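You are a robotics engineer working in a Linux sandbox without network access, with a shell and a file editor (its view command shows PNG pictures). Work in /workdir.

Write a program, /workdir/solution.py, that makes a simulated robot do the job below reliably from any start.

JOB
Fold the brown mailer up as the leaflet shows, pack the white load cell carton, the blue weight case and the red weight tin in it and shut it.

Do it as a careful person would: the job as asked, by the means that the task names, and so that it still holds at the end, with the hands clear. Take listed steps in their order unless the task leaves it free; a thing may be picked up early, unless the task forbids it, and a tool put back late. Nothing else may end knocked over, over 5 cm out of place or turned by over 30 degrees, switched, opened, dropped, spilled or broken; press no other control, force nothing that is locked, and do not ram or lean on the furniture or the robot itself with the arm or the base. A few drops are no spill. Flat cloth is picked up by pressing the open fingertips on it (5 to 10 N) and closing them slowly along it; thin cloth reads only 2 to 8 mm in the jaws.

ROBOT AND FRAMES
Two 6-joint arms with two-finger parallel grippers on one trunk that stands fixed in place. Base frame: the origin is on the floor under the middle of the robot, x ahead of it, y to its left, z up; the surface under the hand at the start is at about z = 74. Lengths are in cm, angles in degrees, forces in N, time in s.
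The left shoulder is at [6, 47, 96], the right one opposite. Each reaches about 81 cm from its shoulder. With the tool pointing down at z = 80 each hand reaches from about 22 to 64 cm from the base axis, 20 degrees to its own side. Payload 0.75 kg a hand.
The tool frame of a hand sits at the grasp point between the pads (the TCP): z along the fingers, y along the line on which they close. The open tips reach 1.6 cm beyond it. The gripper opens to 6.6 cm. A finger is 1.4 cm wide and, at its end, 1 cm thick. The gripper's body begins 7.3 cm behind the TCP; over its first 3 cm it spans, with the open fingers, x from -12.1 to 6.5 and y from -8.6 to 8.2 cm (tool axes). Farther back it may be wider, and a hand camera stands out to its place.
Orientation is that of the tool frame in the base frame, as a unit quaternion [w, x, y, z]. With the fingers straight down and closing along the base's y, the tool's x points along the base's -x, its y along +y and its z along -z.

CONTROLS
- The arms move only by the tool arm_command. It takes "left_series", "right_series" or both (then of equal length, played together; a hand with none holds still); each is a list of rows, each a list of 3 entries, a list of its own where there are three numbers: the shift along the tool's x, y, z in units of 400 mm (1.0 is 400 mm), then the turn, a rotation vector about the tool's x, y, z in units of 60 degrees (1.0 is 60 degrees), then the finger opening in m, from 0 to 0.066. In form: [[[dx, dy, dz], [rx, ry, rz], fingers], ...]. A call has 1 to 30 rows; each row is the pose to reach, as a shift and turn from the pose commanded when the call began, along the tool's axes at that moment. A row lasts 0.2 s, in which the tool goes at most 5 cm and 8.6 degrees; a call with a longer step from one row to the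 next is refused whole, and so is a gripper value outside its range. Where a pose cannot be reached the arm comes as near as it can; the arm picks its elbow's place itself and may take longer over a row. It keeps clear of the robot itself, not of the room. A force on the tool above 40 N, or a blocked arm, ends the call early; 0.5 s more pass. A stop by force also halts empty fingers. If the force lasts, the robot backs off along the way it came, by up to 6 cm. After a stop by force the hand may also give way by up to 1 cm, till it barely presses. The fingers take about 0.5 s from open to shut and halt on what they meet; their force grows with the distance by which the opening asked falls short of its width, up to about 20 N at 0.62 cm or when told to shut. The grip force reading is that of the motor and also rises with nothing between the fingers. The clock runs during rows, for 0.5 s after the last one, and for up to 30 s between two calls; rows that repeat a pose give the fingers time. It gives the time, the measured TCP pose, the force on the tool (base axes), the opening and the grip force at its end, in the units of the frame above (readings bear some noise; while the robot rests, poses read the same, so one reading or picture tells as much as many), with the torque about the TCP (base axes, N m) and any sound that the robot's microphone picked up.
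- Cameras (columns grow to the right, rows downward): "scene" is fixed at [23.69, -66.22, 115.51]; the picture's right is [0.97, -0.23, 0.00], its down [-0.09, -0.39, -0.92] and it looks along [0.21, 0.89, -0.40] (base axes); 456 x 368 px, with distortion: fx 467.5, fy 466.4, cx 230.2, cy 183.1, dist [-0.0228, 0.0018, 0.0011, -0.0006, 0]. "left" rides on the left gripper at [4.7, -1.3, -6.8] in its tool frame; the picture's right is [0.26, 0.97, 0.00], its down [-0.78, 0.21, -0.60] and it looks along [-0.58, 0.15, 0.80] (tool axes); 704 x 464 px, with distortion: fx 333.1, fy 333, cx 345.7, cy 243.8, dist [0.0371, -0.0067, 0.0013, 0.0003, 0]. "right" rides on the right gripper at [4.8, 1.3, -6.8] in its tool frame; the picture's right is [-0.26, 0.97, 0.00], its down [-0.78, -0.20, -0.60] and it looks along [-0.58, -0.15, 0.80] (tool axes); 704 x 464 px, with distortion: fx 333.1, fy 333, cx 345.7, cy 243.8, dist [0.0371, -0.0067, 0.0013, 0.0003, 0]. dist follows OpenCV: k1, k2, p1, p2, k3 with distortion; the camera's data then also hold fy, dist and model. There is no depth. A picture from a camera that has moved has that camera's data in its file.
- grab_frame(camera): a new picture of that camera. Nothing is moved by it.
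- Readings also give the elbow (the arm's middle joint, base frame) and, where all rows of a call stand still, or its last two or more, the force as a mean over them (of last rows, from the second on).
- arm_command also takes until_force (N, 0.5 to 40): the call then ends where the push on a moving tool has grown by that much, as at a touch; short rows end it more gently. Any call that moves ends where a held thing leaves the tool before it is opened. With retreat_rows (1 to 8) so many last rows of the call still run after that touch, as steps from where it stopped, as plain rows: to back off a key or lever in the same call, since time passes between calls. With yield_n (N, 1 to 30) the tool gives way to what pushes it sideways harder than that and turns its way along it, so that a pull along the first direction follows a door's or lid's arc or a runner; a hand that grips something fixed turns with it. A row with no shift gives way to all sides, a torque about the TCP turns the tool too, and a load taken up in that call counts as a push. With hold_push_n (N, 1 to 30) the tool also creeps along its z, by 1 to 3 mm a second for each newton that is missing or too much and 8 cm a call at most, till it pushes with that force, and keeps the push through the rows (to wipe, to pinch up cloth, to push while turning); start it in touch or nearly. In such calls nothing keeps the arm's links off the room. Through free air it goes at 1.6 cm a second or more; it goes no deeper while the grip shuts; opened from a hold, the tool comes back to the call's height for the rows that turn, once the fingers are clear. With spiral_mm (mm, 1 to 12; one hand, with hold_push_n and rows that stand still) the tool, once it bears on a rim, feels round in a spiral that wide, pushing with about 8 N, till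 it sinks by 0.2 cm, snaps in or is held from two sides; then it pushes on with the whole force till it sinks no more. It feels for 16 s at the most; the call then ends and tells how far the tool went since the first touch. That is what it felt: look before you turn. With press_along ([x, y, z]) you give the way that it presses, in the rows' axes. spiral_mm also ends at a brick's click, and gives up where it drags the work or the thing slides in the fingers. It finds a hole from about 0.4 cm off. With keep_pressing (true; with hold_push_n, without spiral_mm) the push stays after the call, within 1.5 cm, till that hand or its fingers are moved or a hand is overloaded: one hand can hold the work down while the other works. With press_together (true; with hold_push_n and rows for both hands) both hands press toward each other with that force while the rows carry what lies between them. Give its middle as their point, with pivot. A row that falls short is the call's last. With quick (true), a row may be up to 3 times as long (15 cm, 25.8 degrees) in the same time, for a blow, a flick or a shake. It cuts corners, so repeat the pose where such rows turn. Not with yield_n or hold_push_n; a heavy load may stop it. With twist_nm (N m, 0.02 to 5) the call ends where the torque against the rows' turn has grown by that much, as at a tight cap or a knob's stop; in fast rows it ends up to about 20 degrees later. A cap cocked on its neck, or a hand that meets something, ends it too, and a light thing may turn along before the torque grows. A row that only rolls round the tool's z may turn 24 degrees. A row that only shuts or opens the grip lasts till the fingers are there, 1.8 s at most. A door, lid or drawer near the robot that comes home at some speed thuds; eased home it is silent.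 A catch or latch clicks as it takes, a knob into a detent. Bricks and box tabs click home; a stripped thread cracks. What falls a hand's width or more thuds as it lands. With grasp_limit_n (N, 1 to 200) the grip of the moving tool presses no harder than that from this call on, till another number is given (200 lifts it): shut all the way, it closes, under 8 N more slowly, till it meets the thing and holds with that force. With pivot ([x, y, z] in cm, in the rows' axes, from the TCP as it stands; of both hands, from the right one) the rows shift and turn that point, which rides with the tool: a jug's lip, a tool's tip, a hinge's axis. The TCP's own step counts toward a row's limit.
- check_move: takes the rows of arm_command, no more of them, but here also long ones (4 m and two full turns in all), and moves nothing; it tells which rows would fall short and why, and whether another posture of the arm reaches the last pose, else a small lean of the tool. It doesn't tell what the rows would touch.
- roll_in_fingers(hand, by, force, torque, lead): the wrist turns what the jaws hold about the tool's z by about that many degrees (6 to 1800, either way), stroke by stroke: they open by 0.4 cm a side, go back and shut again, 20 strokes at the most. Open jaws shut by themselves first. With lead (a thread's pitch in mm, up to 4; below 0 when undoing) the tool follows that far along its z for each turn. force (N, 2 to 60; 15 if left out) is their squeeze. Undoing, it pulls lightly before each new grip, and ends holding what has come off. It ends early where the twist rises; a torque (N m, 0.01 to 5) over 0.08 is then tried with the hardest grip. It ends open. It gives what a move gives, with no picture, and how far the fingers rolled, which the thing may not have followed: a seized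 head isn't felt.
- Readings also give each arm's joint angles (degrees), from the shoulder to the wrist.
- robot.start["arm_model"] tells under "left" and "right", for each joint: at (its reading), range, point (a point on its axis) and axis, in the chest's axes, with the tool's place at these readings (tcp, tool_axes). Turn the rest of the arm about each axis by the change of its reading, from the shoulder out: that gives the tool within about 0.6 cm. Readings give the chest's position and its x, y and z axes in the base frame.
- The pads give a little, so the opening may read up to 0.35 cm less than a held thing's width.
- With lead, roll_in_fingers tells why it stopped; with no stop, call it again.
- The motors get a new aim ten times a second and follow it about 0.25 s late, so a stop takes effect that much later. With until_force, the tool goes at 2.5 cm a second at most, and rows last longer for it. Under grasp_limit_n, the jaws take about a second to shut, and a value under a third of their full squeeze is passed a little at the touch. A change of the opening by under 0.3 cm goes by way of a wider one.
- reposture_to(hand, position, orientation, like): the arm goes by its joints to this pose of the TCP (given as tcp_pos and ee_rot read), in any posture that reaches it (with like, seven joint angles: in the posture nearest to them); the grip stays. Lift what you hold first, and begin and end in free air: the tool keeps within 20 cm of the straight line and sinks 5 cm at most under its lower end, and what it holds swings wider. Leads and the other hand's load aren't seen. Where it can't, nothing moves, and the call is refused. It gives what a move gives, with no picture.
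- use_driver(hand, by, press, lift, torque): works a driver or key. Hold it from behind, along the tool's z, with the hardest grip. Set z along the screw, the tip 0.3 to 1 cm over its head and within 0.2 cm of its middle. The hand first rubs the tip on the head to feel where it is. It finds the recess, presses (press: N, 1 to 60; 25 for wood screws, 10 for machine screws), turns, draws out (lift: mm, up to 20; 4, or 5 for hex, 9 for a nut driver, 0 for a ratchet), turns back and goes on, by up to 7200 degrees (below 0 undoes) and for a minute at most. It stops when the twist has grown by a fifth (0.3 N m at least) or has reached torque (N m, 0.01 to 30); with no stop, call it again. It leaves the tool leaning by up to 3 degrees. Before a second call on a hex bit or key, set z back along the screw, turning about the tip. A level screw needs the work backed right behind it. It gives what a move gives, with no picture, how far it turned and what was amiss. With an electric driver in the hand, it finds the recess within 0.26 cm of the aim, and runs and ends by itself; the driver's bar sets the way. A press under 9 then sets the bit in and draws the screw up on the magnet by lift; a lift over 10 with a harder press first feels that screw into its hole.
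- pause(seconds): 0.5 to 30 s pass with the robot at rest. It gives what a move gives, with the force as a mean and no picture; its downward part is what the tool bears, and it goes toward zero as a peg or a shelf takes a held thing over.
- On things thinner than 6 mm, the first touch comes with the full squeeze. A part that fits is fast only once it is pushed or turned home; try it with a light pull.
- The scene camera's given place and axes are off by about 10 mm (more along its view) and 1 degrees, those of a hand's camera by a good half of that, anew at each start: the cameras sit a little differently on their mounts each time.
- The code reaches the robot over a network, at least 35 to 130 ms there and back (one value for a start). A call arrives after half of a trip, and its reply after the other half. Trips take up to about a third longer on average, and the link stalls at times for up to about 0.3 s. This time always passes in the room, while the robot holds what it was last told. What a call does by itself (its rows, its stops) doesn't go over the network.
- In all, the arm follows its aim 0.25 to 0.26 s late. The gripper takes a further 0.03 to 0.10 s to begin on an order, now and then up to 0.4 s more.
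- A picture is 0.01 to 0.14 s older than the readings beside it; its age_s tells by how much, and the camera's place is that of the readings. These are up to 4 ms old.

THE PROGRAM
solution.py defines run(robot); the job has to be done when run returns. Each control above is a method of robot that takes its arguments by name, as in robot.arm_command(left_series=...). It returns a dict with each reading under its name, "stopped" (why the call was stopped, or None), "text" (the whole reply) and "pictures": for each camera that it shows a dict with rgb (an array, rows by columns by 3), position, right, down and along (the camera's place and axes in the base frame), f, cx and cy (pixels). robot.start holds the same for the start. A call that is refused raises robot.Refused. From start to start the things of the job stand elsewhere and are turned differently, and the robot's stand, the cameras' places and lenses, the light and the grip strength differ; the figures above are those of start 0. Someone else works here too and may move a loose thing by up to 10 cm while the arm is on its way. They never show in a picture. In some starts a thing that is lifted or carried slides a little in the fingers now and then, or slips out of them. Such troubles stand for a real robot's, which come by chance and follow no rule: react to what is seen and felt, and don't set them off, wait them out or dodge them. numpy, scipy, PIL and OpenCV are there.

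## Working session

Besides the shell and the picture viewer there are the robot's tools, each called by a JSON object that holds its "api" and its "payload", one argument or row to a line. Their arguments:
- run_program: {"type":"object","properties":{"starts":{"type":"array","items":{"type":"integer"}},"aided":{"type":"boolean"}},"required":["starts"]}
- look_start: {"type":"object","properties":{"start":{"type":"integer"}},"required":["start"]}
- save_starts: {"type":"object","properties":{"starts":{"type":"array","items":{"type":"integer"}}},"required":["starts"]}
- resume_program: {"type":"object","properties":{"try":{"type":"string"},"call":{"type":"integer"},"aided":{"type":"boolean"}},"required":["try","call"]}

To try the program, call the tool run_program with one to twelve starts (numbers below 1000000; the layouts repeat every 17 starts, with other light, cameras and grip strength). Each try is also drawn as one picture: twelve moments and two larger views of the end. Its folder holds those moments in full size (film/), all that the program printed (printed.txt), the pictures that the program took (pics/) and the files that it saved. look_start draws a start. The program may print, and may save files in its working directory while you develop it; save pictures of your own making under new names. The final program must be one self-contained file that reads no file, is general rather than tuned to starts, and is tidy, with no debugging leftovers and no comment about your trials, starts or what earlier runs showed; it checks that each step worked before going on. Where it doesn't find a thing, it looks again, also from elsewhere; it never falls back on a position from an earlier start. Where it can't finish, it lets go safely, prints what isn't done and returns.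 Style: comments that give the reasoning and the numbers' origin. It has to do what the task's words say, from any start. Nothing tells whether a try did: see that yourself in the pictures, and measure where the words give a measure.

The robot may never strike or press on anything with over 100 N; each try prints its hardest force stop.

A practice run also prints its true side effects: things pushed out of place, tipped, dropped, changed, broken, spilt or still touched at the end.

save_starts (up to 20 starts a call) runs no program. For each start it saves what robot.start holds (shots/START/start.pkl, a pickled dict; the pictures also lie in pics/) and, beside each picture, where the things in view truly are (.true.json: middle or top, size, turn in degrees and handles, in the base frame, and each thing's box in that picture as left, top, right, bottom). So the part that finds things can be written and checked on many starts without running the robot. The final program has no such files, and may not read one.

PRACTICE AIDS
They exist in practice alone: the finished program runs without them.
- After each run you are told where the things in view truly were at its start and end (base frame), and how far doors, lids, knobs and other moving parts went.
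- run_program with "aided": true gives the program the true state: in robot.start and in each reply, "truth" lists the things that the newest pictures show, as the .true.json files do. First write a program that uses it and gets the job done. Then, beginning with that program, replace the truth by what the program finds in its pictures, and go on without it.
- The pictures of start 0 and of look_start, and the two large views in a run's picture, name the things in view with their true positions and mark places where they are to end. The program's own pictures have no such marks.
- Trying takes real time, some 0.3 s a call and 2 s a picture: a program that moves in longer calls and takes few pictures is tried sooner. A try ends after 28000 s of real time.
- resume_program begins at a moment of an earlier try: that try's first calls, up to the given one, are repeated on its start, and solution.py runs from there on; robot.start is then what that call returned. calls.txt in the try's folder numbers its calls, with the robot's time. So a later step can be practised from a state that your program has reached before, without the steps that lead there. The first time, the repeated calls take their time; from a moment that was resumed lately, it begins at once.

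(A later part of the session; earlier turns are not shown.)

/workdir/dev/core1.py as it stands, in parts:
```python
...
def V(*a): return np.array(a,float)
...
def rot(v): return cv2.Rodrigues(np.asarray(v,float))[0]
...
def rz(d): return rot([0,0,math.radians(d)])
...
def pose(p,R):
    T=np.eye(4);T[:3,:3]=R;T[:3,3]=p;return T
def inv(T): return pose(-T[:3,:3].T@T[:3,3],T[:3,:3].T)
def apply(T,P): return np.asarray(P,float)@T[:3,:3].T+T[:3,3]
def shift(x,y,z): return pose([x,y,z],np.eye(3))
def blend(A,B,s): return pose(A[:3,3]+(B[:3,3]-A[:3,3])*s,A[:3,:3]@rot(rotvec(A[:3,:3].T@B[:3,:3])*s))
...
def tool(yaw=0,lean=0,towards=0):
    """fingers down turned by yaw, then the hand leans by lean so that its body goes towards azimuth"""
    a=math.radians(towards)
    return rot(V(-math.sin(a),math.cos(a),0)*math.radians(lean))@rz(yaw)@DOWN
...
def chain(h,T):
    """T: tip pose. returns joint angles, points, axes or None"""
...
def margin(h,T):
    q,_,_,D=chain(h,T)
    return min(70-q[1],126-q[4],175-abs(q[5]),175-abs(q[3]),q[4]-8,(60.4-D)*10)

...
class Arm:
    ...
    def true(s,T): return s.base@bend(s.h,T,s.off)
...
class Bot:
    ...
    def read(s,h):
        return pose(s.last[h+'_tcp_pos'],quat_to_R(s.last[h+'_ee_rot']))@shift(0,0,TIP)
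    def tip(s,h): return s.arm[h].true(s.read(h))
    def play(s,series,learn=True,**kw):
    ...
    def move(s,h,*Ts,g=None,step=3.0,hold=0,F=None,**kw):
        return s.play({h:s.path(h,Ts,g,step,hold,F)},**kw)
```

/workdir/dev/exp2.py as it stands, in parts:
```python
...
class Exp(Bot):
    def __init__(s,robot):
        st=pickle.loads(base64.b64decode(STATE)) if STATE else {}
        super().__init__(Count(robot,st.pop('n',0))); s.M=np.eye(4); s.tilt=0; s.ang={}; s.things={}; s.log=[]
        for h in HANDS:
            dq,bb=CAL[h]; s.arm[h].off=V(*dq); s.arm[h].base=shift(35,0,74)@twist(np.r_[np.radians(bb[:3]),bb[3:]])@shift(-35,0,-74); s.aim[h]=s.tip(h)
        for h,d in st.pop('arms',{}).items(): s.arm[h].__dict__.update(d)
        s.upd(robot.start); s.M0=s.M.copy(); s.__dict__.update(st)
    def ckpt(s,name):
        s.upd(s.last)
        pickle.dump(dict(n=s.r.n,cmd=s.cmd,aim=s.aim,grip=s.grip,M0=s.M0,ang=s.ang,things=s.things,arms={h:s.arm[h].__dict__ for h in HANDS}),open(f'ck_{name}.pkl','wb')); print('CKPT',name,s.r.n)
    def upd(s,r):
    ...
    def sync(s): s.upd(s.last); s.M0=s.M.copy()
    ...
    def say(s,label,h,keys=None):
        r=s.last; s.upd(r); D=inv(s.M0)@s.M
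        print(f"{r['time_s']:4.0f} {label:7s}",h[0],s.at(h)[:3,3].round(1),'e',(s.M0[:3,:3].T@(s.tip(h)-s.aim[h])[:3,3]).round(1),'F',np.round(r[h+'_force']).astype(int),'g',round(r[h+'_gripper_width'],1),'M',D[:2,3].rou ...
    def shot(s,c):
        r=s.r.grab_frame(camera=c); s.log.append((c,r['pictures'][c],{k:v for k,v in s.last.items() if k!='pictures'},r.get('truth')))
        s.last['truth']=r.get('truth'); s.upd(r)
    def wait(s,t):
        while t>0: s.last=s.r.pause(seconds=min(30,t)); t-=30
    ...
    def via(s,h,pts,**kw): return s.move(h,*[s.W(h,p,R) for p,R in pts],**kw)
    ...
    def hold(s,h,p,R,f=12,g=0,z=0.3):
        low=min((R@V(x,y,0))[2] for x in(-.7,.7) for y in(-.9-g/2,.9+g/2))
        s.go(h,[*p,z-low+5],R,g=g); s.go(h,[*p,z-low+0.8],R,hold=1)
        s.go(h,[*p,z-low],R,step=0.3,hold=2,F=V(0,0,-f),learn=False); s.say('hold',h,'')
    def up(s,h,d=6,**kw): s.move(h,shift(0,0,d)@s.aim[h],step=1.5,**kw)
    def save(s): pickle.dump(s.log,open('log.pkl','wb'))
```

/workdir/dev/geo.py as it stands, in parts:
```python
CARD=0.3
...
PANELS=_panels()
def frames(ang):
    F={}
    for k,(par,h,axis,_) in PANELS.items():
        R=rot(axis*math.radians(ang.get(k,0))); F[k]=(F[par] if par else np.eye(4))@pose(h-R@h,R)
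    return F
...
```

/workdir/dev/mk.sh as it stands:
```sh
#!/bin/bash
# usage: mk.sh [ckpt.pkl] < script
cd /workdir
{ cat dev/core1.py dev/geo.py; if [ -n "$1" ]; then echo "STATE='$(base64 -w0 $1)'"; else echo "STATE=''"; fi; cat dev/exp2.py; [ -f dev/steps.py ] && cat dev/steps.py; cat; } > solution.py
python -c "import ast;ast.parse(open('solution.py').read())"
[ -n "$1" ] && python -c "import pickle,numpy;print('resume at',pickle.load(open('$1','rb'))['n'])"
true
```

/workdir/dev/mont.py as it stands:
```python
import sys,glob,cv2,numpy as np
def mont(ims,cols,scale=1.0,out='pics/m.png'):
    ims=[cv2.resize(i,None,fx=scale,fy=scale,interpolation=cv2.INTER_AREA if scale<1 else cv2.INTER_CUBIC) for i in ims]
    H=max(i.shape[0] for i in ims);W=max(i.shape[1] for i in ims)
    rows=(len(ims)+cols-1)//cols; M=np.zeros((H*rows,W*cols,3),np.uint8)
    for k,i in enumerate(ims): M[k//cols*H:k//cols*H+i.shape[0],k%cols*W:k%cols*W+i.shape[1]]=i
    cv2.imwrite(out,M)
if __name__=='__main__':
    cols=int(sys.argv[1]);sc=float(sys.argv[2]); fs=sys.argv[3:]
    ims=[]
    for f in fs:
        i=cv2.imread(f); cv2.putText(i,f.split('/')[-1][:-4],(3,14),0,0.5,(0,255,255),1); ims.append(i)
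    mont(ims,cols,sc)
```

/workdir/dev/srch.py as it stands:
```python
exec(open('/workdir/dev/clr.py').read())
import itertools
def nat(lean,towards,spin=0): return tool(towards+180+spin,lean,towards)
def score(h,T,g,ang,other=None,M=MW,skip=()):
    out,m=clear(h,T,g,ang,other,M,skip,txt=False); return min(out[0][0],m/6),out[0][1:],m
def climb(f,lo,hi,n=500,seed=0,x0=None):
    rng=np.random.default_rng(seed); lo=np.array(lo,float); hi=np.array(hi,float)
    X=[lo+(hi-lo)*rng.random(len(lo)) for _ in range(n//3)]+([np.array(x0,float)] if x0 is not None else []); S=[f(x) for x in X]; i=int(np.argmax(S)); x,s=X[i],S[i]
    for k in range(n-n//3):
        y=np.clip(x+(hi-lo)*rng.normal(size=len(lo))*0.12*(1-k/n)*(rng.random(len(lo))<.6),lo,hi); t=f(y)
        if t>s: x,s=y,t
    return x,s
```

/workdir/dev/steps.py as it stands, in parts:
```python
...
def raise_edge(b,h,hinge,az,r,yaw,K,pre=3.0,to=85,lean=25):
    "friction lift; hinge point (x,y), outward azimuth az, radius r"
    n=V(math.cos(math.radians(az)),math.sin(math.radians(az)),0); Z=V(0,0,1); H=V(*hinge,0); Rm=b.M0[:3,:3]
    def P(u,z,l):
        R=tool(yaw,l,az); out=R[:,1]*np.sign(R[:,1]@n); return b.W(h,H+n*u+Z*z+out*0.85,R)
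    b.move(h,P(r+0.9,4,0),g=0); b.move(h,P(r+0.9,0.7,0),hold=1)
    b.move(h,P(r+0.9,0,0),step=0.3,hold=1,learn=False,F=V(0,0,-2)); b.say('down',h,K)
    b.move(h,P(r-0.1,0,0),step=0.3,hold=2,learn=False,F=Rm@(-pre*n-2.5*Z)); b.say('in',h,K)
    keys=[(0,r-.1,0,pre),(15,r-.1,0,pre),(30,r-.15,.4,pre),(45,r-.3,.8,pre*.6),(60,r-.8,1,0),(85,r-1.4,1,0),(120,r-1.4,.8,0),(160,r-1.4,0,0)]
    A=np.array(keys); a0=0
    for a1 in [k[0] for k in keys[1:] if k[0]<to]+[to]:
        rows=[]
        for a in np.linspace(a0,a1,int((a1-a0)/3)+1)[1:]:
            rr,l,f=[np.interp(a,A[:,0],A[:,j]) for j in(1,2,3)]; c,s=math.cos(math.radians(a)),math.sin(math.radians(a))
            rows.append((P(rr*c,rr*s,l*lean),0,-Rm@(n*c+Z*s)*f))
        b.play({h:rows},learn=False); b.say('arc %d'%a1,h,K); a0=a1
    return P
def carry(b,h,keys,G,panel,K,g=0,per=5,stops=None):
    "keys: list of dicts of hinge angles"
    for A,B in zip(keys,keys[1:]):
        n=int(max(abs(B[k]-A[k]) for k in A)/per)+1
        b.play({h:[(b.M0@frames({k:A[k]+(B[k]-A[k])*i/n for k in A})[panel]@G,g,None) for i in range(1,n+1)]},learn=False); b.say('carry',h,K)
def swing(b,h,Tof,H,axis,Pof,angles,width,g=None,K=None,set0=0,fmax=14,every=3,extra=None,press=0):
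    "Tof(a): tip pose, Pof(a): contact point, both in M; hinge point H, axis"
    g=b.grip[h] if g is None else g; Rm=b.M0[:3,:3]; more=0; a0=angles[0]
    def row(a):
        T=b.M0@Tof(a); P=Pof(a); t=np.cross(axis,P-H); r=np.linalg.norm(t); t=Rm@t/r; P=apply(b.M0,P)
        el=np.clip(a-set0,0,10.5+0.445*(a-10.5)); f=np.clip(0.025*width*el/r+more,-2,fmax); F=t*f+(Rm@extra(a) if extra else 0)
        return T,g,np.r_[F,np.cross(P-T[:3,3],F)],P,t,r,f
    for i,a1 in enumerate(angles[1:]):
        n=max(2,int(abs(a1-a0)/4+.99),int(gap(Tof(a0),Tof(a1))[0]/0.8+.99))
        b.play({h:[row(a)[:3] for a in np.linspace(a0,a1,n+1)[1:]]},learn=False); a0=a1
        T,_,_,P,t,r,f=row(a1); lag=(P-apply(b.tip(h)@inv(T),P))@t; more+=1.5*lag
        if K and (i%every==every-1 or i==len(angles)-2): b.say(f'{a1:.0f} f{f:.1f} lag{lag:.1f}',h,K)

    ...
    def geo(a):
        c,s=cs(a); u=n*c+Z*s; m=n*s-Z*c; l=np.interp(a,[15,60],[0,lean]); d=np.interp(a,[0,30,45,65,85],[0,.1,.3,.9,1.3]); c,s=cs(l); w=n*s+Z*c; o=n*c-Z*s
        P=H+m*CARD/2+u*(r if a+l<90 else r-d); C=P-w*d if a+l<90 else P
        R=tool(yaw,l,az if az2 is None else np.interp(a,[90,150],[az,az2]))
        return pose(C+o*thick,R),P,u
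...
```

```bash
cd /workdir; head -5 runs/027_start4/printed.txt; ls runs/027_start4/pics; python dev/mont.py 2 1 runs/027_start4/pics/*_left.png runs/027_start4/pics/*_scene.png
```

```text
 138 hold    r [-0.1 -0.6  0.7] e [-0.1 -0.6  0. ] F [-7 -4 27] g 0.0 M [ 0.  -0.1] 1 0 
CKPT t 85
   !! ["left hand out of reach, approached as far as the arm can: row 3 (row 3: the arm would meet the robot's body; short by 0.4 cm and 0.0 degrees)"]
pre 3 yaw 90 lean 0 dn 3 step 2: z0 0.14 in -0.84 -0.03 | up 0.33 0.55 edge 0.12 0.49 | 0.36 0.65 edge 0.58 M 0.1 -1
pre 3 yaw 90 lean 0 dn 3 step 0.3: z0 -0.04 in 0.30 -0.03 | up 0.40 0.89 edge 0.04 0.91 | 0.43 1.02 edge 1.05 M 0.0 -0
112_left.json
112_left.png
113_scene.json
113_scene.png
```

View /workdir/pics/m.png

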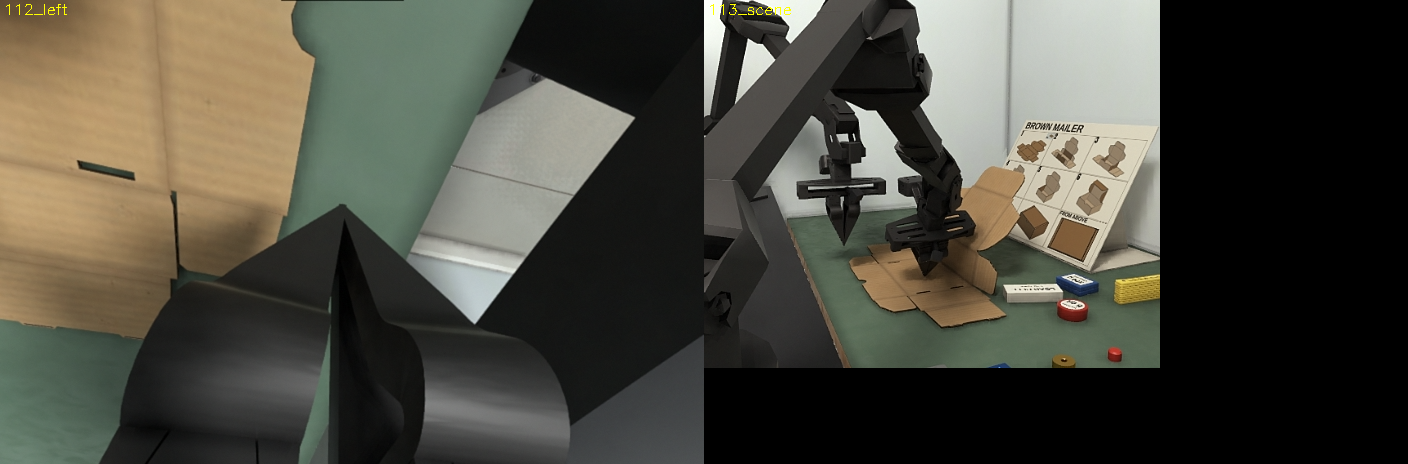

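```bash
cd /workdir
cat > dev/clr.py <<E
exec(open('/workdir/dev/core1.py').read()); exec(open('/workdir/dev/geo.py').read())
np.set_printoptions(suppress=True,linewidth=170,precision=1)
from scipy.spatial import cKDTree
def nat(lean,towards,spin=0): return tool(towards+180+spin,lean,towards)
def boxpts(x0,x1,y0,y1,d0,d1,sp=1.5):
    g=[np.linspace(a,b,int(abs(b-a)/sp)+2) for a,b in((x0,x1),(y0,y1),(-d0,-d1))]
    G=np.stack(np.meshgrid(*g,indexing='ij'),-1); m=np.ones(G.shape[:3],bool); m[1:-1,1:-1,1:-1]=False
    return G[m]
_c={}
PARTS=['tip','finger','rail','d405','cam','wrist']
def gripper(g):
    g=round(g,1)
    if g in _c: return _c[g]
    parts={}; f=[]
    for d in np.arange(0,8.6,1):
        o=max(0.9,np.interp(d,[0,2,4,6,8.5],[.1,1,1.9,2.5,2.7])); w=np.interp(d,[0,.5,7,8.5],[.7,.7,2.8,2.3])
        f+=[(x,s*(g/2+y),-d) for s in(1,-1) for y in(0,o) for x in(-w,0,w)]
    f=np.array(f); parts['tip']=f[f[:,2]>-1.2]; parts['finger']=f[f[:,2]<=-1.2]
    parts['rail']=boxpts(-2.8,2.8,-7.8,7.8,8.6,12)
    parts['d405']=np.r_[boxpts(-11.5,-7,-2.3,2.3,10.5,15.3),boxpts(-7,-3,-1.5,1.5,12,14.5)]
    parts['cam']=np.r_[boxpts(4.6,6.6,-2.3,2.3,8.6,11),boxpts(3,4.6,-1.5,1.5,9.5,10.4)]
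    parts['wrist']=boxpts(-3.5,3.5,-3.5,3.5,12,25,2.5)
    P=np.concatenate([parts[k] for k in PARTS]); lab=np.concatenate([[i]*len(parts[k]) for i,k in enumerate(PARTS)])
    _c[g]=P,lab,cKDTree(P); return _c[g]
def polydist(P,poly):
    a=poly[None];b=np.roll(poly,-1,0)[None];p=P[:,None,:2];e=b-a
    t=np.clip(((p-a)*e).sum(-1)/(e*e).sum(-1),0,1); d=np.linalg.norm(p-a-t[...,None]*e,axis=-1).min(1)
    cr=((a[...,1]>p[...,1])!=(b[...,1]>p[...,1]))&(p[...,0]<a[...,0]+(p[...,1]-a[...,1])*e[...,0]/(e[...,1]+1e-12))
    d[cr.sum(1)%2==1]=0
    return np.hypot(d,P[:,2]-CARD/2)-CARD/2
MW=pose([41,7,74],np.eye(3)); _F={}
def clear(h,T,g,ang,other=None,M=MW,skip=(),top=3,txt=True):
    """T in M frame; skip: panels that tip+finger may touch, or '*panel' for any part. hand/stand values have the robot's margin taken off"""
    key=tuple(sorted(ang.items()))
    if key not in _F: _F[key]={k:inv(v) for k,v in frames(ang).items()}
    F=_F[key]; P0,lab,_=gripper(g); P=apply(T,P0); Pw=apply(M,P); out=[]; body=lab>1
    def add(d,m,name):
        if len(d): i=int(np.argmin(d)); out.append((d[i],PARTS[lab[m][i]],name))
    add(P[body,2],body,'table'); Q=Pw[body]
    add(np.hypot(np.maximum(Q[:,0]-18,0),np.maximum(Q[:,2]-83,0))-1.5,body,'stand')
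    add(np.hypot(np.maximum(Q[:,1]+16,0),np.maximum(Q[:,2]-79.2,0)),body,'kit')
    add(np.where(Q[:,2]<100,65+(Q[:,2]-74)*0.25-Q[:,0],9),body,'leaflet')
    for k,(_,_,_,poly) in PANELS.items():
        if '*'+k in skip or (F[k][2,2]>0.999 and abs(F[k][2,3])<.1): continue
        Q=apply(F[k],P); m=(abs(Q[:,2])<4)&(Q[:,:2]>poly.min(0)-4).all(1)&(Q[:,:2]<poly.max(0)+4).all(1)
        if k in skip: m&=body
        if m.any(): add(polydist(Q[m],poly),m,k)
    if other is not None:
        To,go=other; m=lab>=0; add(gripper(go)[2].query(apply(inv(To),P),distance_upper_bound=8)[0]-1.5,m,'hand')
    out.sort(); mg=margin(h,M@T)
    if not txt: return out,mg
    return f"reach {mg:3.0f} q {chain(h,M@T)[0].round()} "+' '.join(f'{a}/{b} {d:.1f}' for d,a,b in out[:top])
def score(*a,**k):
    out,m=clear(*a,**k,txt=False); return min(out[0][0],m/6)
def climb(f,lo,hi,n=500,seed=0,x0=None):
    rng=np.random.default_rng(seed); lo=np.array(lo,float); hi=np.array(hi,float)
    X=[lo+(hi-lo)*rng.random(len(lo)) for _ in range(n//3)]+([np.array(x0,float)] if x0 is not None else []); S=[f(x) for x in X]; i=int(np.argmax(S)); x,s=X[i],S[i]
    for k in range(n-n//3):
        y=np.clip(x+(hi-lo)*rng.normal(size=len(lo))*0.12*(1-k/n)*(rng.random(len(lo))<.6),lo,hi); t=f(y)
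        if t>s: x,s=y,t
    return x,s
E
rm dev/srch.py
cat > /tmp/a.py <<E
exec(open('dev/clr.py').read())
def push(a,y,yaw,l,t):
    R=tool(yaw,l,t); r=5.7 if a<60 else 4.5
    return pose([-5.65-r*math.cos(math.radians(a))-0.8*(a<120)-(a==0),y,r*math.sin(math.radians(a))+(.8 if a>120 else 0)],R)
base=dict(back=83,lid=-27,Lwing=11,Lbear=-13,Rbear=-13)
def parts(x,yaw):
    H=pose([x[0],x[1],.7],tool(*x[2:5])); y=x[1]+x[5]; M=pose([x[8],7,74],np.eye(3))
    for a,l,t in((0,0,180),(90,20,170),(148,x[6],x[7])):
        T=push(a,max(y,2),yaw,l,t); yield 'left',T,0,dict(base,front=a),(H,0),M,['front']
    yield 'right',H,0,dict(base,front=148),None,M,[]
for yaw in (90,-90,180-360):
  for seed in (0,1):
    x,s=climb(lambda x:min(score(*p) for p in parts(x,yaw))-0.05*(max(x[1]+x[5],2)-x[1]),[1,-5,-30,0,-180,2,0,90,40],[3.5,1,230,40,-60,6,40,180,43],600,seed); print(yaw,x,round(s,1))
  for p in parts(x,yaw): print('   ',clear(*p))
E
time python /tmp/a.py
```

```text
90 [  2.6   1.   70.   40.  -87.8   2.   31.7  90.   40.8] -0.0
90 [   2.5   -4.7  195.2   32.9 -112.9    2.5   26.6  131.9   42.1] 0.4
    reach  26 q [ -59.   37.   97.    0.   46. -149.] rail/hand 0.9 rail/stand 1.6 rail/table 8.6
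    reach   8 q [ -59.   31.  101.   25.   38. -167.] cam/hand 0.9 rail/stand 5.8 wrist/leaflet 9.0
    reach   9 q [ -48.   32.  105.   -0.   17. -138.] cam/hand 0.9 finger/Lfear 4.8 rail/table 7.6
    reach   9 q [  48.   51.   75.   24.   25. -166.] cam/Rwing 0.7 finger/front 0.7 finger/Rfear 1.0
-90 [  2.6   1.   70.   40.  -87.8   2.   31.7  90.   40.8] -0.0
-90 [   2.5   -5.   198.6   31.8 -112.8    2.    36.2  153.3   41.7] 0.3
    reach  33 q [-59.  37.  98.   0.  46.  31.] rail/hand 1.1 rail/stand 1.3 rail/table 8.6
    reach  30 q [-59.  31. 101.  25.  38.  12.] d405/hand 2.0 rail/stand 5.4 wrist/leaflet 9.0
    reach   9 q [-55.  32. 110.  73.  17. -33.] d405/hand 1.2 finger/Lfear 5.2 rail/table 5.3
    reach   7 q [  49.   50.   75.   23.   26. -168.] finger/front 0.7 cam/Rwing 0.8 finger/Rfear 1.2
-180 [   3.4    0.    18.9   37.9 -101.4    2.1   39.8   99.7   41.2] -0.1
-180 [  2.5  -4.2  81.1  19.6 -65.9   4.3  28.3 130.4  41.6] -0.3
    reach  33 q [-59.  37.  98.  -0.  46. 121.] d405/stand 0.0 cam/hand 2.8 rail/table 8.6
    reach  30 q [-59.  31. 101.  25.  38. 102.] d405/stand 1.7 rail/hand 2.1 wrist/leaflet 9.0
    reach   6 q [-48.  31. 107.  -3.  14. 135.] cam/hand 0.5 finger/Lfear 4.6 d405/stand 5.6
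    reach   0 q [ 46.  70.  32.  19.  72. -40.] rail/lid 0.0 rail/Rwing 0.1 finger/back 0.4
real	1m1.069s
user	0m58.637s
sys	0m0.243s
```

```bash
cd /workdir; cat > /tmp/a.py <<E
exec(open('dev/clr.py').read())
def push(a,y,yaw,l,t):
    R=tool(yaw,l,t); r=5.7 if a<60 else 4.5
    return pose([-5.65-r*math.cos(math.radians(a))-0.8*(a<120)-(a==0),y,r*math.sin(math.radians(a))+(.8 if a>120 else 0)],R)
base=dict(back=83,lid=-27,Lwing=11,Lbear=-13,Rbear=-13)
def parts(x,yaw):
    H=pose([x[0],x[1],.7],tool(*x[2:5])); y=x[5]; M=pose([41.5,7,74],np.eye(3))
    for a,l,t in((0,0,180),(90,20,170),(148,x[6],x[7])):
        T=push(a,y,yaw,l,t); yield 'left',T,0,dict(base,front=a),(H,0),M,['front']
    yield 'right',H,0,dict(base,front=148),None,M,[]
for yaw in (90,-90):
  for seed in (0,1):
    x,s=climb(lambda x:min(score(*p) for p in parts(x,yaw))-0.1*(x[5]-x[1]),[1.5,-11,-30,0,-180,-7,0,90],[3.5,-9.9,230,40,-60,-2.5,40,180],400,seed); print(yaw,x,round(s,1))
  for p in parts(x,yaw): print('   ',clear(*p))
E
time python /tmp/a.py
```

```text
90 [  2.5 -10.  -29.   29.2 -94.4  -6.5  38.3  93. ] 0.7
90 [  2.   -9.9  67.6  33.3 -77.8  -6.5  40.  157.4] 0.7
    reach  21 q [ -64.   48.   74.   -0.   58. -154.] rail/stand 1.0 rail/hand 1.1 rail/table 8.6
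    reach   8 q [ -64.   42.   79.   22.   49. -167.] tip/Rfear 1.1 rail/hand 1.5 rail/stand 5.2
    reach  20 q [-63.  42.  92.  62.  28. 155.] cam/hand 1.2 tip/Rfear 1.2 rail/table 4.5
    reach  19 q [ 39.  51.  74.  42.  47. -56.] finger/Rbear 1.3 d405/lid 1.3 d405/Rwing 1.4
-90 [  2.5 -10.  -29.   29.2 -94.4  -6.5  38.3  93. ] 0.7
-90 [  1.8 -10.4  -2.7  26.5 -64.4  -6.6  39.2 180. ] 0.7
    reach  22 q [-64.  48.  74.   0.  58.  26.] rail/stand 1.0 rail/hand 2.0 d405/kit 7.3
    reach  28 q [-64.  42.  79.  22.  49.  13.] tip/Rfear 1.1 rail/hand 2.5 rail/stand 5.2
    reach  22 q [-67.  48.  78.  50.  49.  -9.] tip/Rfear 1.2 finger/hand 1.4 rail/table 4.9
    reach  15 q [40. 55. 64. 31. 58. 27.] d405/Rwing 1.1 finger/Rbear 1.5 rail/kit 1.6
real	0m23.769s
user	0m23.765s
sys	0m0.076s
```

```bash
cd /workdir; python - <<E
s=open('dev/steps.py').read()
i=s.index('Z=V(0,0,1)\ndef cs')
s=s[s.index('def swing'):i]+'''Z=V(0,0,1)
def cs(a): return math.cos(math.radians(a)),math.sin(math.radians(a))
def catch(b,h,T0,n,pre,K):
    "bring the fingertip against the edge at table level; n outward (world)"
    out=lambda u,z: shift(*(n*u+Z*z))@T0; dep=lambda: (T0[:3,3]-b.tip(h)[:3,3])@n
    b.move(h,out(0.7,4),g=0); b.move(h,out(0.7,0.7),hold=1)
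    b.move(h,out(0.7,0),step=0.3,hold=1,learn=False,F=V(0,0,-2)); z0=b.tip(h)[2,3]-T0[2,3]; d0=dep(); log=[d0]
    for f in (pre,pre+1.5,pre+3,pre+4.5):
        b.move(h,out(-0.1,z0),step=0.4,hold=2,learn=False,F=-f*n-2*Z); d=dep(); log.append(d)
        if d>0.1 or (d>-0.3 and d-d0<0.08): break
        d0=d
    print('   catch z0 %.2f z %.2f'%(z0,b.tip(h)[2,3]-T0[2,3]),np.round(log,2))
    b.play({h:[(out(-0.1,z0+0.12*s),0,-(f+(pre-f)*s)*n-2*(1-s)*Z) for s in np.linspace(0,1,10)]},learn=False); b.say('caught',h,K)
def flap(b,h,hinge,az,r,width,yaw,K,to=150,pre=3.0,leans=([15,60,150],[0,25,35]),thick=0.9):
    n=V(*cs(az),0); H=V(*hinge,CARD/2); axis=np.cross(n,Z); Rm=b.M0[:3,:3]
    def geo(a):
        c,s=cs(a); u=n*c+Z*s; m=n*s-Z*c; l=np.interp(a,*leans); d=np.interp(a,[0,30,45,65,85],[0,.1,.3,.9,1.3]); c,s=cs(l); w=n*s+Z*c; o=n*c-Z*s
        P=H+m*CARD/2+u*(r if a+l<90 else r-d); C=P-w*d if a+l<90 else P
        return pose(C+o*thick,tool(yaw,l,az)),P,u
    catch(b,h,b.M0@geo(0)[0],Rm@n,pre,K)
    swing(b,h,lambda a:geo(a)[0],H,axis,lambda a:geo(a)[1],[1.5]+list(range(10,to,10))+[to,to],width,K=K,every=2,extra=lambda a:-geo(a)[2]*np.interp(a,[45,70],[pre,0]))
    return geo
'''
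open('dev/steps.py','w').write(s)
E
cat > /tmp/a.py <<E
exec(open('dev/clr.py').read())
base=dict(back=83,lid=-27,Lwing=11,Lbear=-13,Rbear=-13); H=pose([2,-10,.7],tool(68,33,-78))
for a,l in((0,0),(60,25),(90,28),(120,32),(150,35)):
    r=5.7 if a<60 else 4.5; T=pose([-5.65-r*math.cos(math.radians(a))-0.8*(a<120)-(a==0),-6,r*math.sin(math.radians(a))+(.8 if a>120 else 0)],tool(-90,l,180))
    print(clear('left',T,0,dict(base,front=a),(H,0),skip=['front']))
E
python /tmp/a.py
dev/mk.sh runs/024_start4/ck_over.pkl <<E
def run(robot):
    b=Exp(robot); h='left'; K='lid back front'
    G=pose([18,9.6,.15],rz(-10)@tool(0,90,90))
    A=np.array([(0,0,48),(20,0,35),(40,0,20),(60,0,10),(100,-5,0),(115,-15,0),(130,-33,0),(150,-62,0)])
    ang=lambda a:dict(back=a,lid=np.interp(a,A[:,0],A[:,1]),Lwing=np.interp(a,A[:,0],A[:,2]))
    Tof=lambda a: frames(ang(a))['Lwing']@G; L=frames(dict(back=84,lid=-27,Lwing=10))['Lwing']@G
    b.move(h,b.M0@blend(Tof(150),L,.5)@shift(0,0,0),b.M0@L,step=0.7)
    b.up('right',5)
    b.move(h,pose([42,7,74],np.eye(3))@L,step=0.7,hold=1)
    b.move(h,b.aim[h],g=3,hold=3); b.move(h,b.aim[h]@shift(0,0,-6),step=1); b.shot('scene'); b.sync(); print(b.M0[:2,3]); b.say('free',h,K)
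    b.go('right',(-2,-10,8),tool(68,33,-100)); b.hold('right',(2,-10),tool(68,33,-78),f=16); b.sync()
    b.via(h,[((-2,22,16),tool(-40,45,110)),((-12,10,12),tool(-90,0,0))],g=0); b.ckpt('pre_front')
    geo=flap(b,h,(-5.65,-6),180,5.7,17,-90,K)
    b.shot('scene'); b.wait(20); b.say('held',h,K)
    b.move(h,*[b.M0@geo(a)[0] for a in range(140,70,-10)],step=1); b.move(h,shift(-1,0,4)@b.aim[h]); b.shot('scene'); b.say('free',h,K); b.ckpt('front')
E
```

```text
reach  23 q [-65.  47.  77.  -0.  56.  25.] rail/stand 0.5 rail/hand 1.2 d405/kit 7.6
reach  28 q [-70.  42.  83.  31.  51.   2.] rail/stand 1.5 tip/Rfear 1.5 rail/hand 2.4
reach  28 q [-68.  42.  81.  34.  51.   1.] tip/Rfear 1.6 rail/hand 2.0 rail/stand 3.2
reach  25 q [-66.  45.  79.  40.  49.  -1.] finger/hand 0.9 tip/Rfear 1.5 rail/stand 5.2
reach  23 q [-66.  47.  78.  44.  48.  -4.] d405/hand 0.0 tip/Rfear 1.7 rail/table 5.6
resume at 64
```

{"api": "resume_program", "payload": {
  "try": "runs/024_start4",
  "call": 64,
  "aided": true
}}

```text
start 4: the program ran to its end; ended at 180 s after 37 calls; force stops 0; side effects: order box right side is still touched; picture: runs/028_start4/film.png
truly, at the start (base frame, cm): brown mailer middle [34.8, 8.3, 74.1], turned -77.0 degrees; white load cell carton middle [52.6, -9.3, 74.8], turned 161.0 degrees; brown mailer inside top [35.2, 8.4, 74.3], turned -77.0 degrees; blue weight case middle [61.7, -8.8, 74.8], turned 97.0 degrees; red weight tin middle [54.4, -17.0, 74.8], turned -71.0 degrees; brown mailer left back ear middle [40.5, 20.9, 74.1], turned to 0.0 degrees (shut 90.0, open 0.0); brown mailer left outer wall middle [32.1, 19.8, 74.1], turned to -0.0 degrees (shut 90.0, open 0.0); brown mailer left wall top middle [31.4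, 22.9, 74.1], turned to 0.0 degrees (shut 90.0, open 0.0); brown mailer back wall middle [43.1, 10.3, 74.1], turned to -0.0 degrees (shut 90.0, open 0.0); brown mailer left inner wall middle [30.6, 26.0, 74.1], turned to 0.0 degrees (shut 90.0, open 0.0); brown mailer left lid wing middle [49.1, 21.8, 74.1], turned to 0.0 degrees (shut 90.0, open 0.0); blue spacer middle [36.5, -29.0, 74.6], turned -86.0 degrees; brown mailer left front ear middle [24.1, 17.1, 74.1], turned to -0.0 degrees (shut 90.0, open 0.0); thumb nut middle [44.0, -29.0, 74.7], turned 0.0 degrees; brown mailer lid middle [51.3, 12.2, 74.1], turned to -0.0 degrees (shut 90.0, open 0.0); brown mailer right inner wall middle [38.9, -9.4, 74.1], turned to 0.0 degrees (shut 90.0, open 0.0)
truly, at the end (base frame, cm): brown mailer middle [42.7, 6.9, 74.2], turned -92.0 degrees; white load cell carton middle [52.9, -9.5, 74.8], turned 160.0 degrees; brown mailer inside top [43.1, 6.9, 74.3], turned -92.0 degrees; blue weight case middle [61.7, -8.8, 74.8], turned 97.0 degrees; red weight tin middle [54.4, -17.0, 74.8], turned -71.0 degrees; brown mailer right outer wall middle [42.3, -4.9, 74.1], turned to -0.0 degrees (shut 90.0, open 0.0); brown mailer right wall top middle [42.2, -8.1, 74.1], turned to 0.6 degrees (shut 90.0, open 0.0); brown mailer right back ear middle [48.8, -4.3, 76.8], turned to -9.9 degrees (shut 90.0, open 0.0); brown mailer right inner wall middle [42.1, -11.3, 74.2], turned to -0.0 degrees (shut 90.0, open 0.0); brown mailer right front ear middle [36.3, -3.9, 76.9], turned to -0.7 degrees (shut 90.0, open 0.0); brown mailer front wall middle [36.7, 7.1, 77.0], turned to 83.9 degrees (shut 90.0, open 0.0); brown mailer right lid wing middle [52.1, -3.3, 84.4], turned to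 0.4 degrees (shut 90.0, open 0.0); brown mailer back wall middle [48.8, 6.7, 77.0], turned to 81.7 degrees (shut 90.0, open 0.0); brown mailer lid middle [52.4, 6.5, 84.3], turned to -28.2 degrees (shut 90.0, open 0.0); brown mailer left front ear middle [37.1, 18.0, 76.9], turned to -0.7 degrees (shut 90.0, open 0.0); brown mailer left outer wall middle [43.1, 18.6, 74.2], turned to 0.0 degrees (shut 90.0, open 0.0)
truly, parts that move: brown mailer left back ear turns from 90 (shut) to 0 (open) degrees: 0 at the start, -27.9 to 0 on the way, -13.4 at the end; brown mailer left outer wall turns from 90 (shut) to 0 (open) degrees: -0 at the start, -0 to 0.1 on the way, 0 at the end; brown mailer left wall top turns from 90 (shut) to 0 (open) degrees: 0 at the start, 0 to 0 on the way, -0 at the end; brown mailer back wall turns from 90 (shut) to 0 (open) degrees: -0 at the start, -0 to 146.9 on the way, 81.7 at the end; brown mailer left inner wall turns from 90 (shut) to 0 (open) degrees: 0 at the start, 0 to 0 on the way, 0 at the end; brown mailer left lid wing turns from 90 (shut) to 0 (open) degrees: 0 at the start, -5.9 to 10.5 on the way, 10.5 at the end; brown mailer left front ear turns from 90 (shut) to 0 (open) degrees: -0 at the start, -9.3 to -0 on the way, -0.7 at the end; brown mailer lid turns from 90 (shut) to 0 (open) degrees: -0 at the start, -56.9 to -0 on the way, -28.2 at the end
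[41.7  7.1]
 117 free    l [ 9.5 15.2 13.1] e [-0.1 -0.1  0.1] F [ 7 -2 -5] g 3.0 M [0. 0.] 0 0 back=82 lid~-57 front=1
 124 hold    r [  1.8 -10.8   0.6] e [-0.2 -0.8 -0.3] F [-6 -2 28] g 0.0 M [-0.1 -0.1] 0 0 
CKPT pre_front 75
   catch z0 0.00 z 0.03 [-0.67  0.37]
 136 caught  l [-11.8  -5.8   0. ] e [ 0.3  0.2 -0.1] F [-6  2 -1] g 0.0 M [0.1 0. ] 0 0 back=82 lid=-28 front=1
 139 20 f1.6 lag0.3 l [-11.4  -5.7   1.3] e [ 0.5  0.3 -0.5] F [ -1 -10  -6] g 0.0 M [0.4 0. ] -1 1 back=82 lid=-28 front=13
 142 40 f2.7 lag-0.5 l [-10.1  -5.7   3.2] e [ 0.9  0.3 -0.1] F [-4 -6 -3] g 0.0 M [ 1.  -0.1] -2 2 back=82 lid=-28 front=35
 144 60 f2.1 lag-0.2 l [-8.9 -6.1  4.1] e [ 0.2 -0.1  0.1] F [-4 -4  0] g 0.0 M [ 1.  -0.1] -2 4 back=82 lid=-28 front=50
 146 80 f2.3 lag-0.3 l [-7.1 -6.2  4.5] e [ 0.2 -0.2  0.4] F [-6  8  3] g 0.0 M [ 1.  -0.1] -2 1 back=82 lid=-28 front=70
 149 100 f2.4 lag-0.2 l [-5.5 -6.3  4.5] e [ 0.3 -0.3  0.5] F [-7  5  5] g 0.0 M [ 1.  -0.1] -2 0 back=82 lid=-28 front=89
 151 120 f2.4 lag-0.2 l [-3.7 -6.3  4.2] e [ 0.6 -0.3  0.7] F [-4  3  6] g 0.0 M [ 1.1 -0.1] -2 0 back=82 lid=-28 front=111
 154 140 f2.9 lag-0.0 l [-2.6 -6.2  3.1] e [ 0.6 -0.2  0.5] F [-3  2  5] g 0.0 M [ 1.1 -0.1] -2 0 back=82 lid=-28 front=131
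 156 150 f3.7 lag0.2 l [-2.1 -6.2  2.5] e [ 0.5 -0.2  0.6] F [-4  3 10] g 0.0 M [ 1.1 -0.1] -2 0 back=82 lid=-28 front=139
 177 held    l [-2.1 -6.2  2.5] e [ 0.6 -0.2  0.5] F [-3  1  9] g 0.0 M [ 1.1 -0.1] -2 0 back=82 lid=-28 front=141
 180 free    l [-8.4 -6.1  8.2] e [ 0.  -0.1  0. ] F [ 3 -8 -3] g 0.0 M [ 1.1 -0.1] -2 0 back=82 lid=-28 front=84
CKPT front 101
```

```bash
cd /workdir
python - <<E
s=open('dev/exp2.py').read()
s=s.replace("F=V(0,0,-f),learn=False); s.say('hold',h,'')","F=V(0,0,-f),learn=False); s.say('hold',h,''); s.held=(h,s.aim[h],f,s.tip(h)[:3,3])")
s=s.replace("s.log=[]\n","s.log=[]; s.held=None\n",1).replace("things=s.things,","things=s.things,held=s.held,")
s=s.replace("    def up(s,h,d=6,**kw): ","""    def both(s,h,rows):
        ser={h:rows}
        if s.held:
            o,T,f,p=s.held; ser[o]=[(T,s.grip[o],V(0,0,-f)-(0 if F is None else F[:3]*V(1,1,0))) for _,_,F in rows]
        ok=s.play(ser,learn=False)
        if s.held:
            q=s.tip(o)[:3,3]; s.M0=shift(*((q-p)*V(1,1,0)))@s.M0; s.held=(o,T,f,q)
        return ok
    def up(s,h,d=6,**kw):
        if s.held and s.held[0]==h: s.held=None
        """)
open('dev/exp2.py','w').write(s)
s=open('dev/steps.py').read()
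s=s.replace("b.play({h:[row(a)[:3] for a in np.linspace(a0,a1,n+1)[1:]]},learn=False)","b.both(h,[row(a)[:3] for a in np.linspace(a0,a1,n+1)[1:]])")
s+='''
def ear(b,h,name,R,K,to=148,rho=3.7,z=1.6):
    wall='front' if name[1]=='f' else 'back'; F=frames({wall:b.ang[wall]})[wall]; _,H,axis,_=PANELS[name]; sx=-1 if wall=='front' else 1; sy=1 if name[0]=='L' else -1
    H=apply(F,H+V(sx*(5.65+z),0,0)); axis=F[:3,:3]@axis; u0=V(0,sy,0); low=min((R@V(x,y,0))[2] for x in(-.7,.7) for y in(-.9,.9))
    P=lambda a: H+rot(axis*math.radians(a))@u0*rho
    def T(a):
        m=-np.cross(axis,P(a)-H)/rho; t=max(-(R@V(x*w,y*v,-d))@m for d,w,v in((0,.7,.9),(2,1.3,1)) for x in(-1,1) for y in(-1,1))
        return pose(P(a)+m*(t+CARD/2),R)
    a0=b.ang.get(name,0); A=b.M0@T(a0-15); b.move(h,shift(0,3*sy,8)@A,g=0); b.move(h,shift(0,3*sy,2)@A,A,step=1.5)
    swing(b,h,T,H,axis,P,[a0-15]+list(range(15,to,20))+[to,to],5.3,K=K,every=3)
    b.wait(20); b.say('held',h,K); b.both(h,[(b.M0@T(a),0,None) for a in range(to-6,75,-6)]); b.move(h,shift(0,2*sy,8)@b.aim[h],step=1.5); b.say('free',h,K)
'''
open('dev/steps.py','w').write(s)
E
cat > /tmp/a.py <<E
exec(open('dev/clr.py').read())
base=dict(back=83,lid=-27,Lwing=11,front=85); M=pose([42,7,74],np.eye(3))
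def parts(x,s):
    h,o=('left','right') if s>0 else ('right','left'); n='L' if s>0 else 'R'
    H=pose([x[0],-s*x[1],.7],tool(x[2],x[3],-s*x[4])); bs=dict(base,**({} if s>0 else dict(Lfear=88,Lbear=88)))
    yield o,H,0,bs,None,M,[]
    for e,sx,i in (('bear',1,5),('fear',-1,8)):
        R=tool(x[i],x[i+1],s*x[i+2])
        for a,p in ((-13,(8.3,11.8)),(60,(4,11.5)),(148,(2.6,5.9))):
            yield h,pose([sx*p[0],s*p[1],1.6],R),0,dict(bs,**{n+e:a}),(H,0),M,[n+e]
for s,y0 in ((1,(180,-180)),(-1,(-180,180))):
    x,v=climb(lambda x:min(score(*p) for p in parts(x,s)),[-3,1,y0[0]-60,10,70,y0[1]-50,10,60,y0[1]-50,10,60],[2,6,y0[0]+60,35,160,y0[1]+50,40,140,y0[1]+50,40,140],450,0,x0=[-1,3,y0[0],25,100,y0[1],30,100,y0[1],25,90]); print(x,round(v,1))
    for p in parts(x,s): print('   ',clear(*p))
E
time python /tmp/a.py
```

```text
[  -0.5    5.   127.3   19.3  101.7 -187.6   40.   120.3 -162.4   22.8   68.6] 1.3
    reach  17 q [ 51.  53.  65.  12.  45. -84.] rail/Rfear 1.6 finger/front 1.6 rail/lid 1.9
    reach  14 q [ -24.   37.  106.  -85.   22. -119.] finger/Lwing 1.3 tip/back 2.9 d405/Lfear 2.9
    reach  13 q [ -27.   33.  116. -101.   21. -104.] tip/back 2.5 cam/Lwing 2.7 rail/table 3.1
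    reach   8 q [ -35.   35.  112. -104.   16. -108.] cam/Lwing 1.4 d405/Lfear 1.5 tip/back 2.2
    reach  15 q [-34.  28. 116. -39.  37. 160.] tip/front 2.9 rail/hand 4.2 rail/Lfear 5.3
    reach  17 q [-31.  32. 107. -35.  43. 158.] tip/front 2.3 cam/Lwing 4.2 cam/Lbear 4.6
    reach  26 q [-36.  38.  95. -32.  45. 149.] finger/front 1.5 cam/Lwing 1.8 rail/hand 2.2
[  -1.4    4.8 -159.9   15.8   93.6  134.4   26.9   97.4  177.9   26.3   62.8] 0.0
    reach  29 q [-41.  38.  95. -19.  37. 134.] finger/Lfear 0.3 finger/Lbear 1.2 finger/front 1.3
    reach  17 q [  37.   53.   65.   27.   45. -114.] finger/Rwing 0.0 rail/kit 0.9 rail/lid 1.2
    reach  23 q [  40.   47.   77.   29.   38. -115.] rail/Rwing 0.1 rail/kit 1.1 tip/back 2.5
    reach  18 q [  46.   52.   67.   24.   41. -104.] rail/lid 0.2 cam/Rwing 0.5 finger/back 0.9
    reach  18 q [  46.   41.   91.   36.   45. -157.] rail/kit 0.8 tip/front 2.9 rail/Rfear 5.2
    reach  20 q [  43.   46.   81.   33.   51. -155.] rail/kit 1.1 tip/front 2.3 cam/Rwing 3.7
    reach  15 q [  46.   55.   62.   30.   58. -146.] rail/hand 0.2 cam/Rwing 1.5 cam/Rbear 1.7
real	0m23.677s
user	0m23.459s
sys	0m0.164s
```

```bash
cd /workdir
python - <<E
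import json,glob
for s in (2,6,11,12,4,0,3):
    seen={}
    for f in glob.glob(f'shots/{s}/pics/*.true.json'):
        d=json.load(open(f)); d=d if isinstance(d,list) else d.get('things',d)
        for t in d:
            if 'mailer' not in t['name'] and 'goal' not in t['name']: seen[t['name']]=t
    print(s,'; '.join(f"{n[:14]} {t['centre'][0]:.0f},{t['centre'][1]:.0f} {'x'.join('%.0f'%v for v in t.get('size',[]))}" for n,t in seen.items() if 'centre' in t))
E
cat > /tmp/a.py <<E
exec(open('dev/clr.py').read())
base=dict(back=86,lid=-48,Lwing=11,front=87); M=pose([42,8,74],np.eye(3))
def parts(x,s):
    h,o=('left','right') if s>0 else ('right','left'); n='L' if s>0 else 'R'
    H=pose([x[0],-s*x[1],.7],tool(x[2],x[3],-s*x[4])); bs=dict(base,**({} if s>0 else dict(Lfear=88,Lbear=88)))
    yield o,H,0,bs,None,M,[]
    for e,sx,i in (('bear',1,5),('fear',-1,8)):
        R=tool(x[i],x[i+1],s*x[i+2])
        for a,p in ((-15,(8.3,11.8)),(60,(4,11.5)),(148,(2.6,5.9))):
            yield h,pose([sx*p[0],s*p[1],1.6],R),0,dict(bs,**{n+e:a}),(H,0),M,[n+e] if a==148 else [n+e,'back','front']
for s,x0 in ((1,[-.5,4,130,20,100,-180,33,110,-165,23,75]),(-1,[-1,3,-160,15,95,140,27,97,178,24,65])):
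    w=V(2,2,40,10,30,40,10,30,40,10,30); x0=V(*x0)
    x,v=climb(lambda x:min(score(*p) for p in parts(x,s)),x0-w,x0+w,900,0,x0=x0); print(x,round(v,1))
    for p in parts(x,s): print('   ',clear(*p))
E
time python /tmp/a.py
```

```text
2 white load cel 57,8 9x3x2; blue weight ca 29,-9 6x4x2; red weight tin 44,-1 4x4x2; blue spacer 36,-28 5x3x1; thumb nut 44,-19 3x3x1; bar load cell 29,-24 15x3x5; overload stop 52,-19 2x2x1
6 white load cel 38,-6 9x3x2; blue weight ca 56,-19 6x4x2; red weight tin 48,-8 4x4x2; blue spacer 42,-24 5x3x1; bar load cell 34,-28 15x3x5; thumb nut 49,-24 3x3x1
11 white load cel 33,1 9x3x2; blue weight ca 56,11 6x4x2; red weight tin 43,-11 4x4x2; blue spacer 36,-19 5x3x1; bar load cell 29,-24 15x3x5; thumb nut 44,-19 3x3x1
12 white load cel 47,-10 9x3x2; blue weight ca 29,-9 6x4x2; red weight tin 37,1 4x4x2; blue spacer 36,-19 5x3x1
4 white load cel 53,-9 9x3x2; blue weight ca 62,-9 6x4x2; red weight tin 54,-17 4x4x2; blue spacer 36,-29 5x3x1; thumb nut 44,-29 3x3x1
0 white load cel 43,-12 9x3x2; blue weight ca 31,-11 6x4x2; red weight tin 55,-19 4x4x2; blue spacer 36,-29 5x3x1; thumb nut 44,-29 3x3x1
3 white load cel 56,-4 9x3x2; blue weight ca 43,-13 6x4x2; red weight tin 51,-20 4x4x2; blue spacer 42,-38 5x3x1; bar load cell 34,-34 15x3x5; thumb nut 49,-37 3x3x1; overload stop 56,-29 2x2x1
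[  -0.8    4.8  169.3   18.    94.9 -168.9   41.8  119.2 -186.9   33.    76.5] 1.7
    reach  13 q [  51.   57.   58.   13.   51. -124.] finger/front 1.8 finger/Rfear 1.9 cam/Rwing 2.2
    reach  17 q [ -21.   37.  108.  -89.   25. -131.] finger/Lwing 2.0 rail/table 2.5 d405/Lfear 2.9
    reach  16 q [ -24.   33.  117. -104.   24. -118.] rail/table 2.5 finger/Lwing 3.6 d405/Lfear 4.1
    reach  11 q [ -33.   35.  114. -110.   19. -119.] d405/Lfear 2.0 tip/back 2.3 cam/Lwing 2.4
    reach  26 q [ -27.   28.  122.  -60.   38. -149.] rail/table 4.4 d405/stand 4.4 rail/Lfear 5.4
    reach  20 q [ -25.   32.  113.  -54.   42. -155.] rail/table 4.4 cam/Lbear 4.8 cam/Lwing 4.9
    reach  10 q [ -31.   37.  103.  -51.   42. -165.] finger/front 1.7 cam/Lwing 1.7 cam/Lbear 1.8
[  -0.5    3.5 -148.4   24.    92.3  127.    30.5  127.   164.8   30.9   74.3] 0.6
    reach  25 q [-37.  38.  98. -35.  33. 139.] finger/Lbear 0.6 finger/Lfear 0.7 cam/Lwing 1.2
    reach  18 q [ 42.  49.  76.  12.  26. -94.] finger/Rwing 0.6 rail/kit 2.3 finger/lid 3.3
    reach  12 q [ 46.  44.  86.  10.  20. -89.] rail/kit 2.6 rail/Rfear 3.2 rail/Rwing 3.4
    reach  17 q [ 52.  49.  75.   2.  25. -77.] rail/Rfear 0.6 d405/hand 0.6 rail/front 1.6
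    reach  21 q [  47.   39.   96.   47.   37. -154.] rail/kit 0.6 rail/table 4.8 d405/stand 5.2
    reach  23 q [  43.   44.   86.   42.   43. -152.] rail/kit 0.8 cam/Rbear 4.6 rail/table 4.8
    reach  18 q [  47.   52.   69.   37.   48. -141.] finger/front 1.5 rail/hand 1.7 cam/Rbear 2.0
real	0m41.843s
user	0m41.927s
sys	0m0.081s
```

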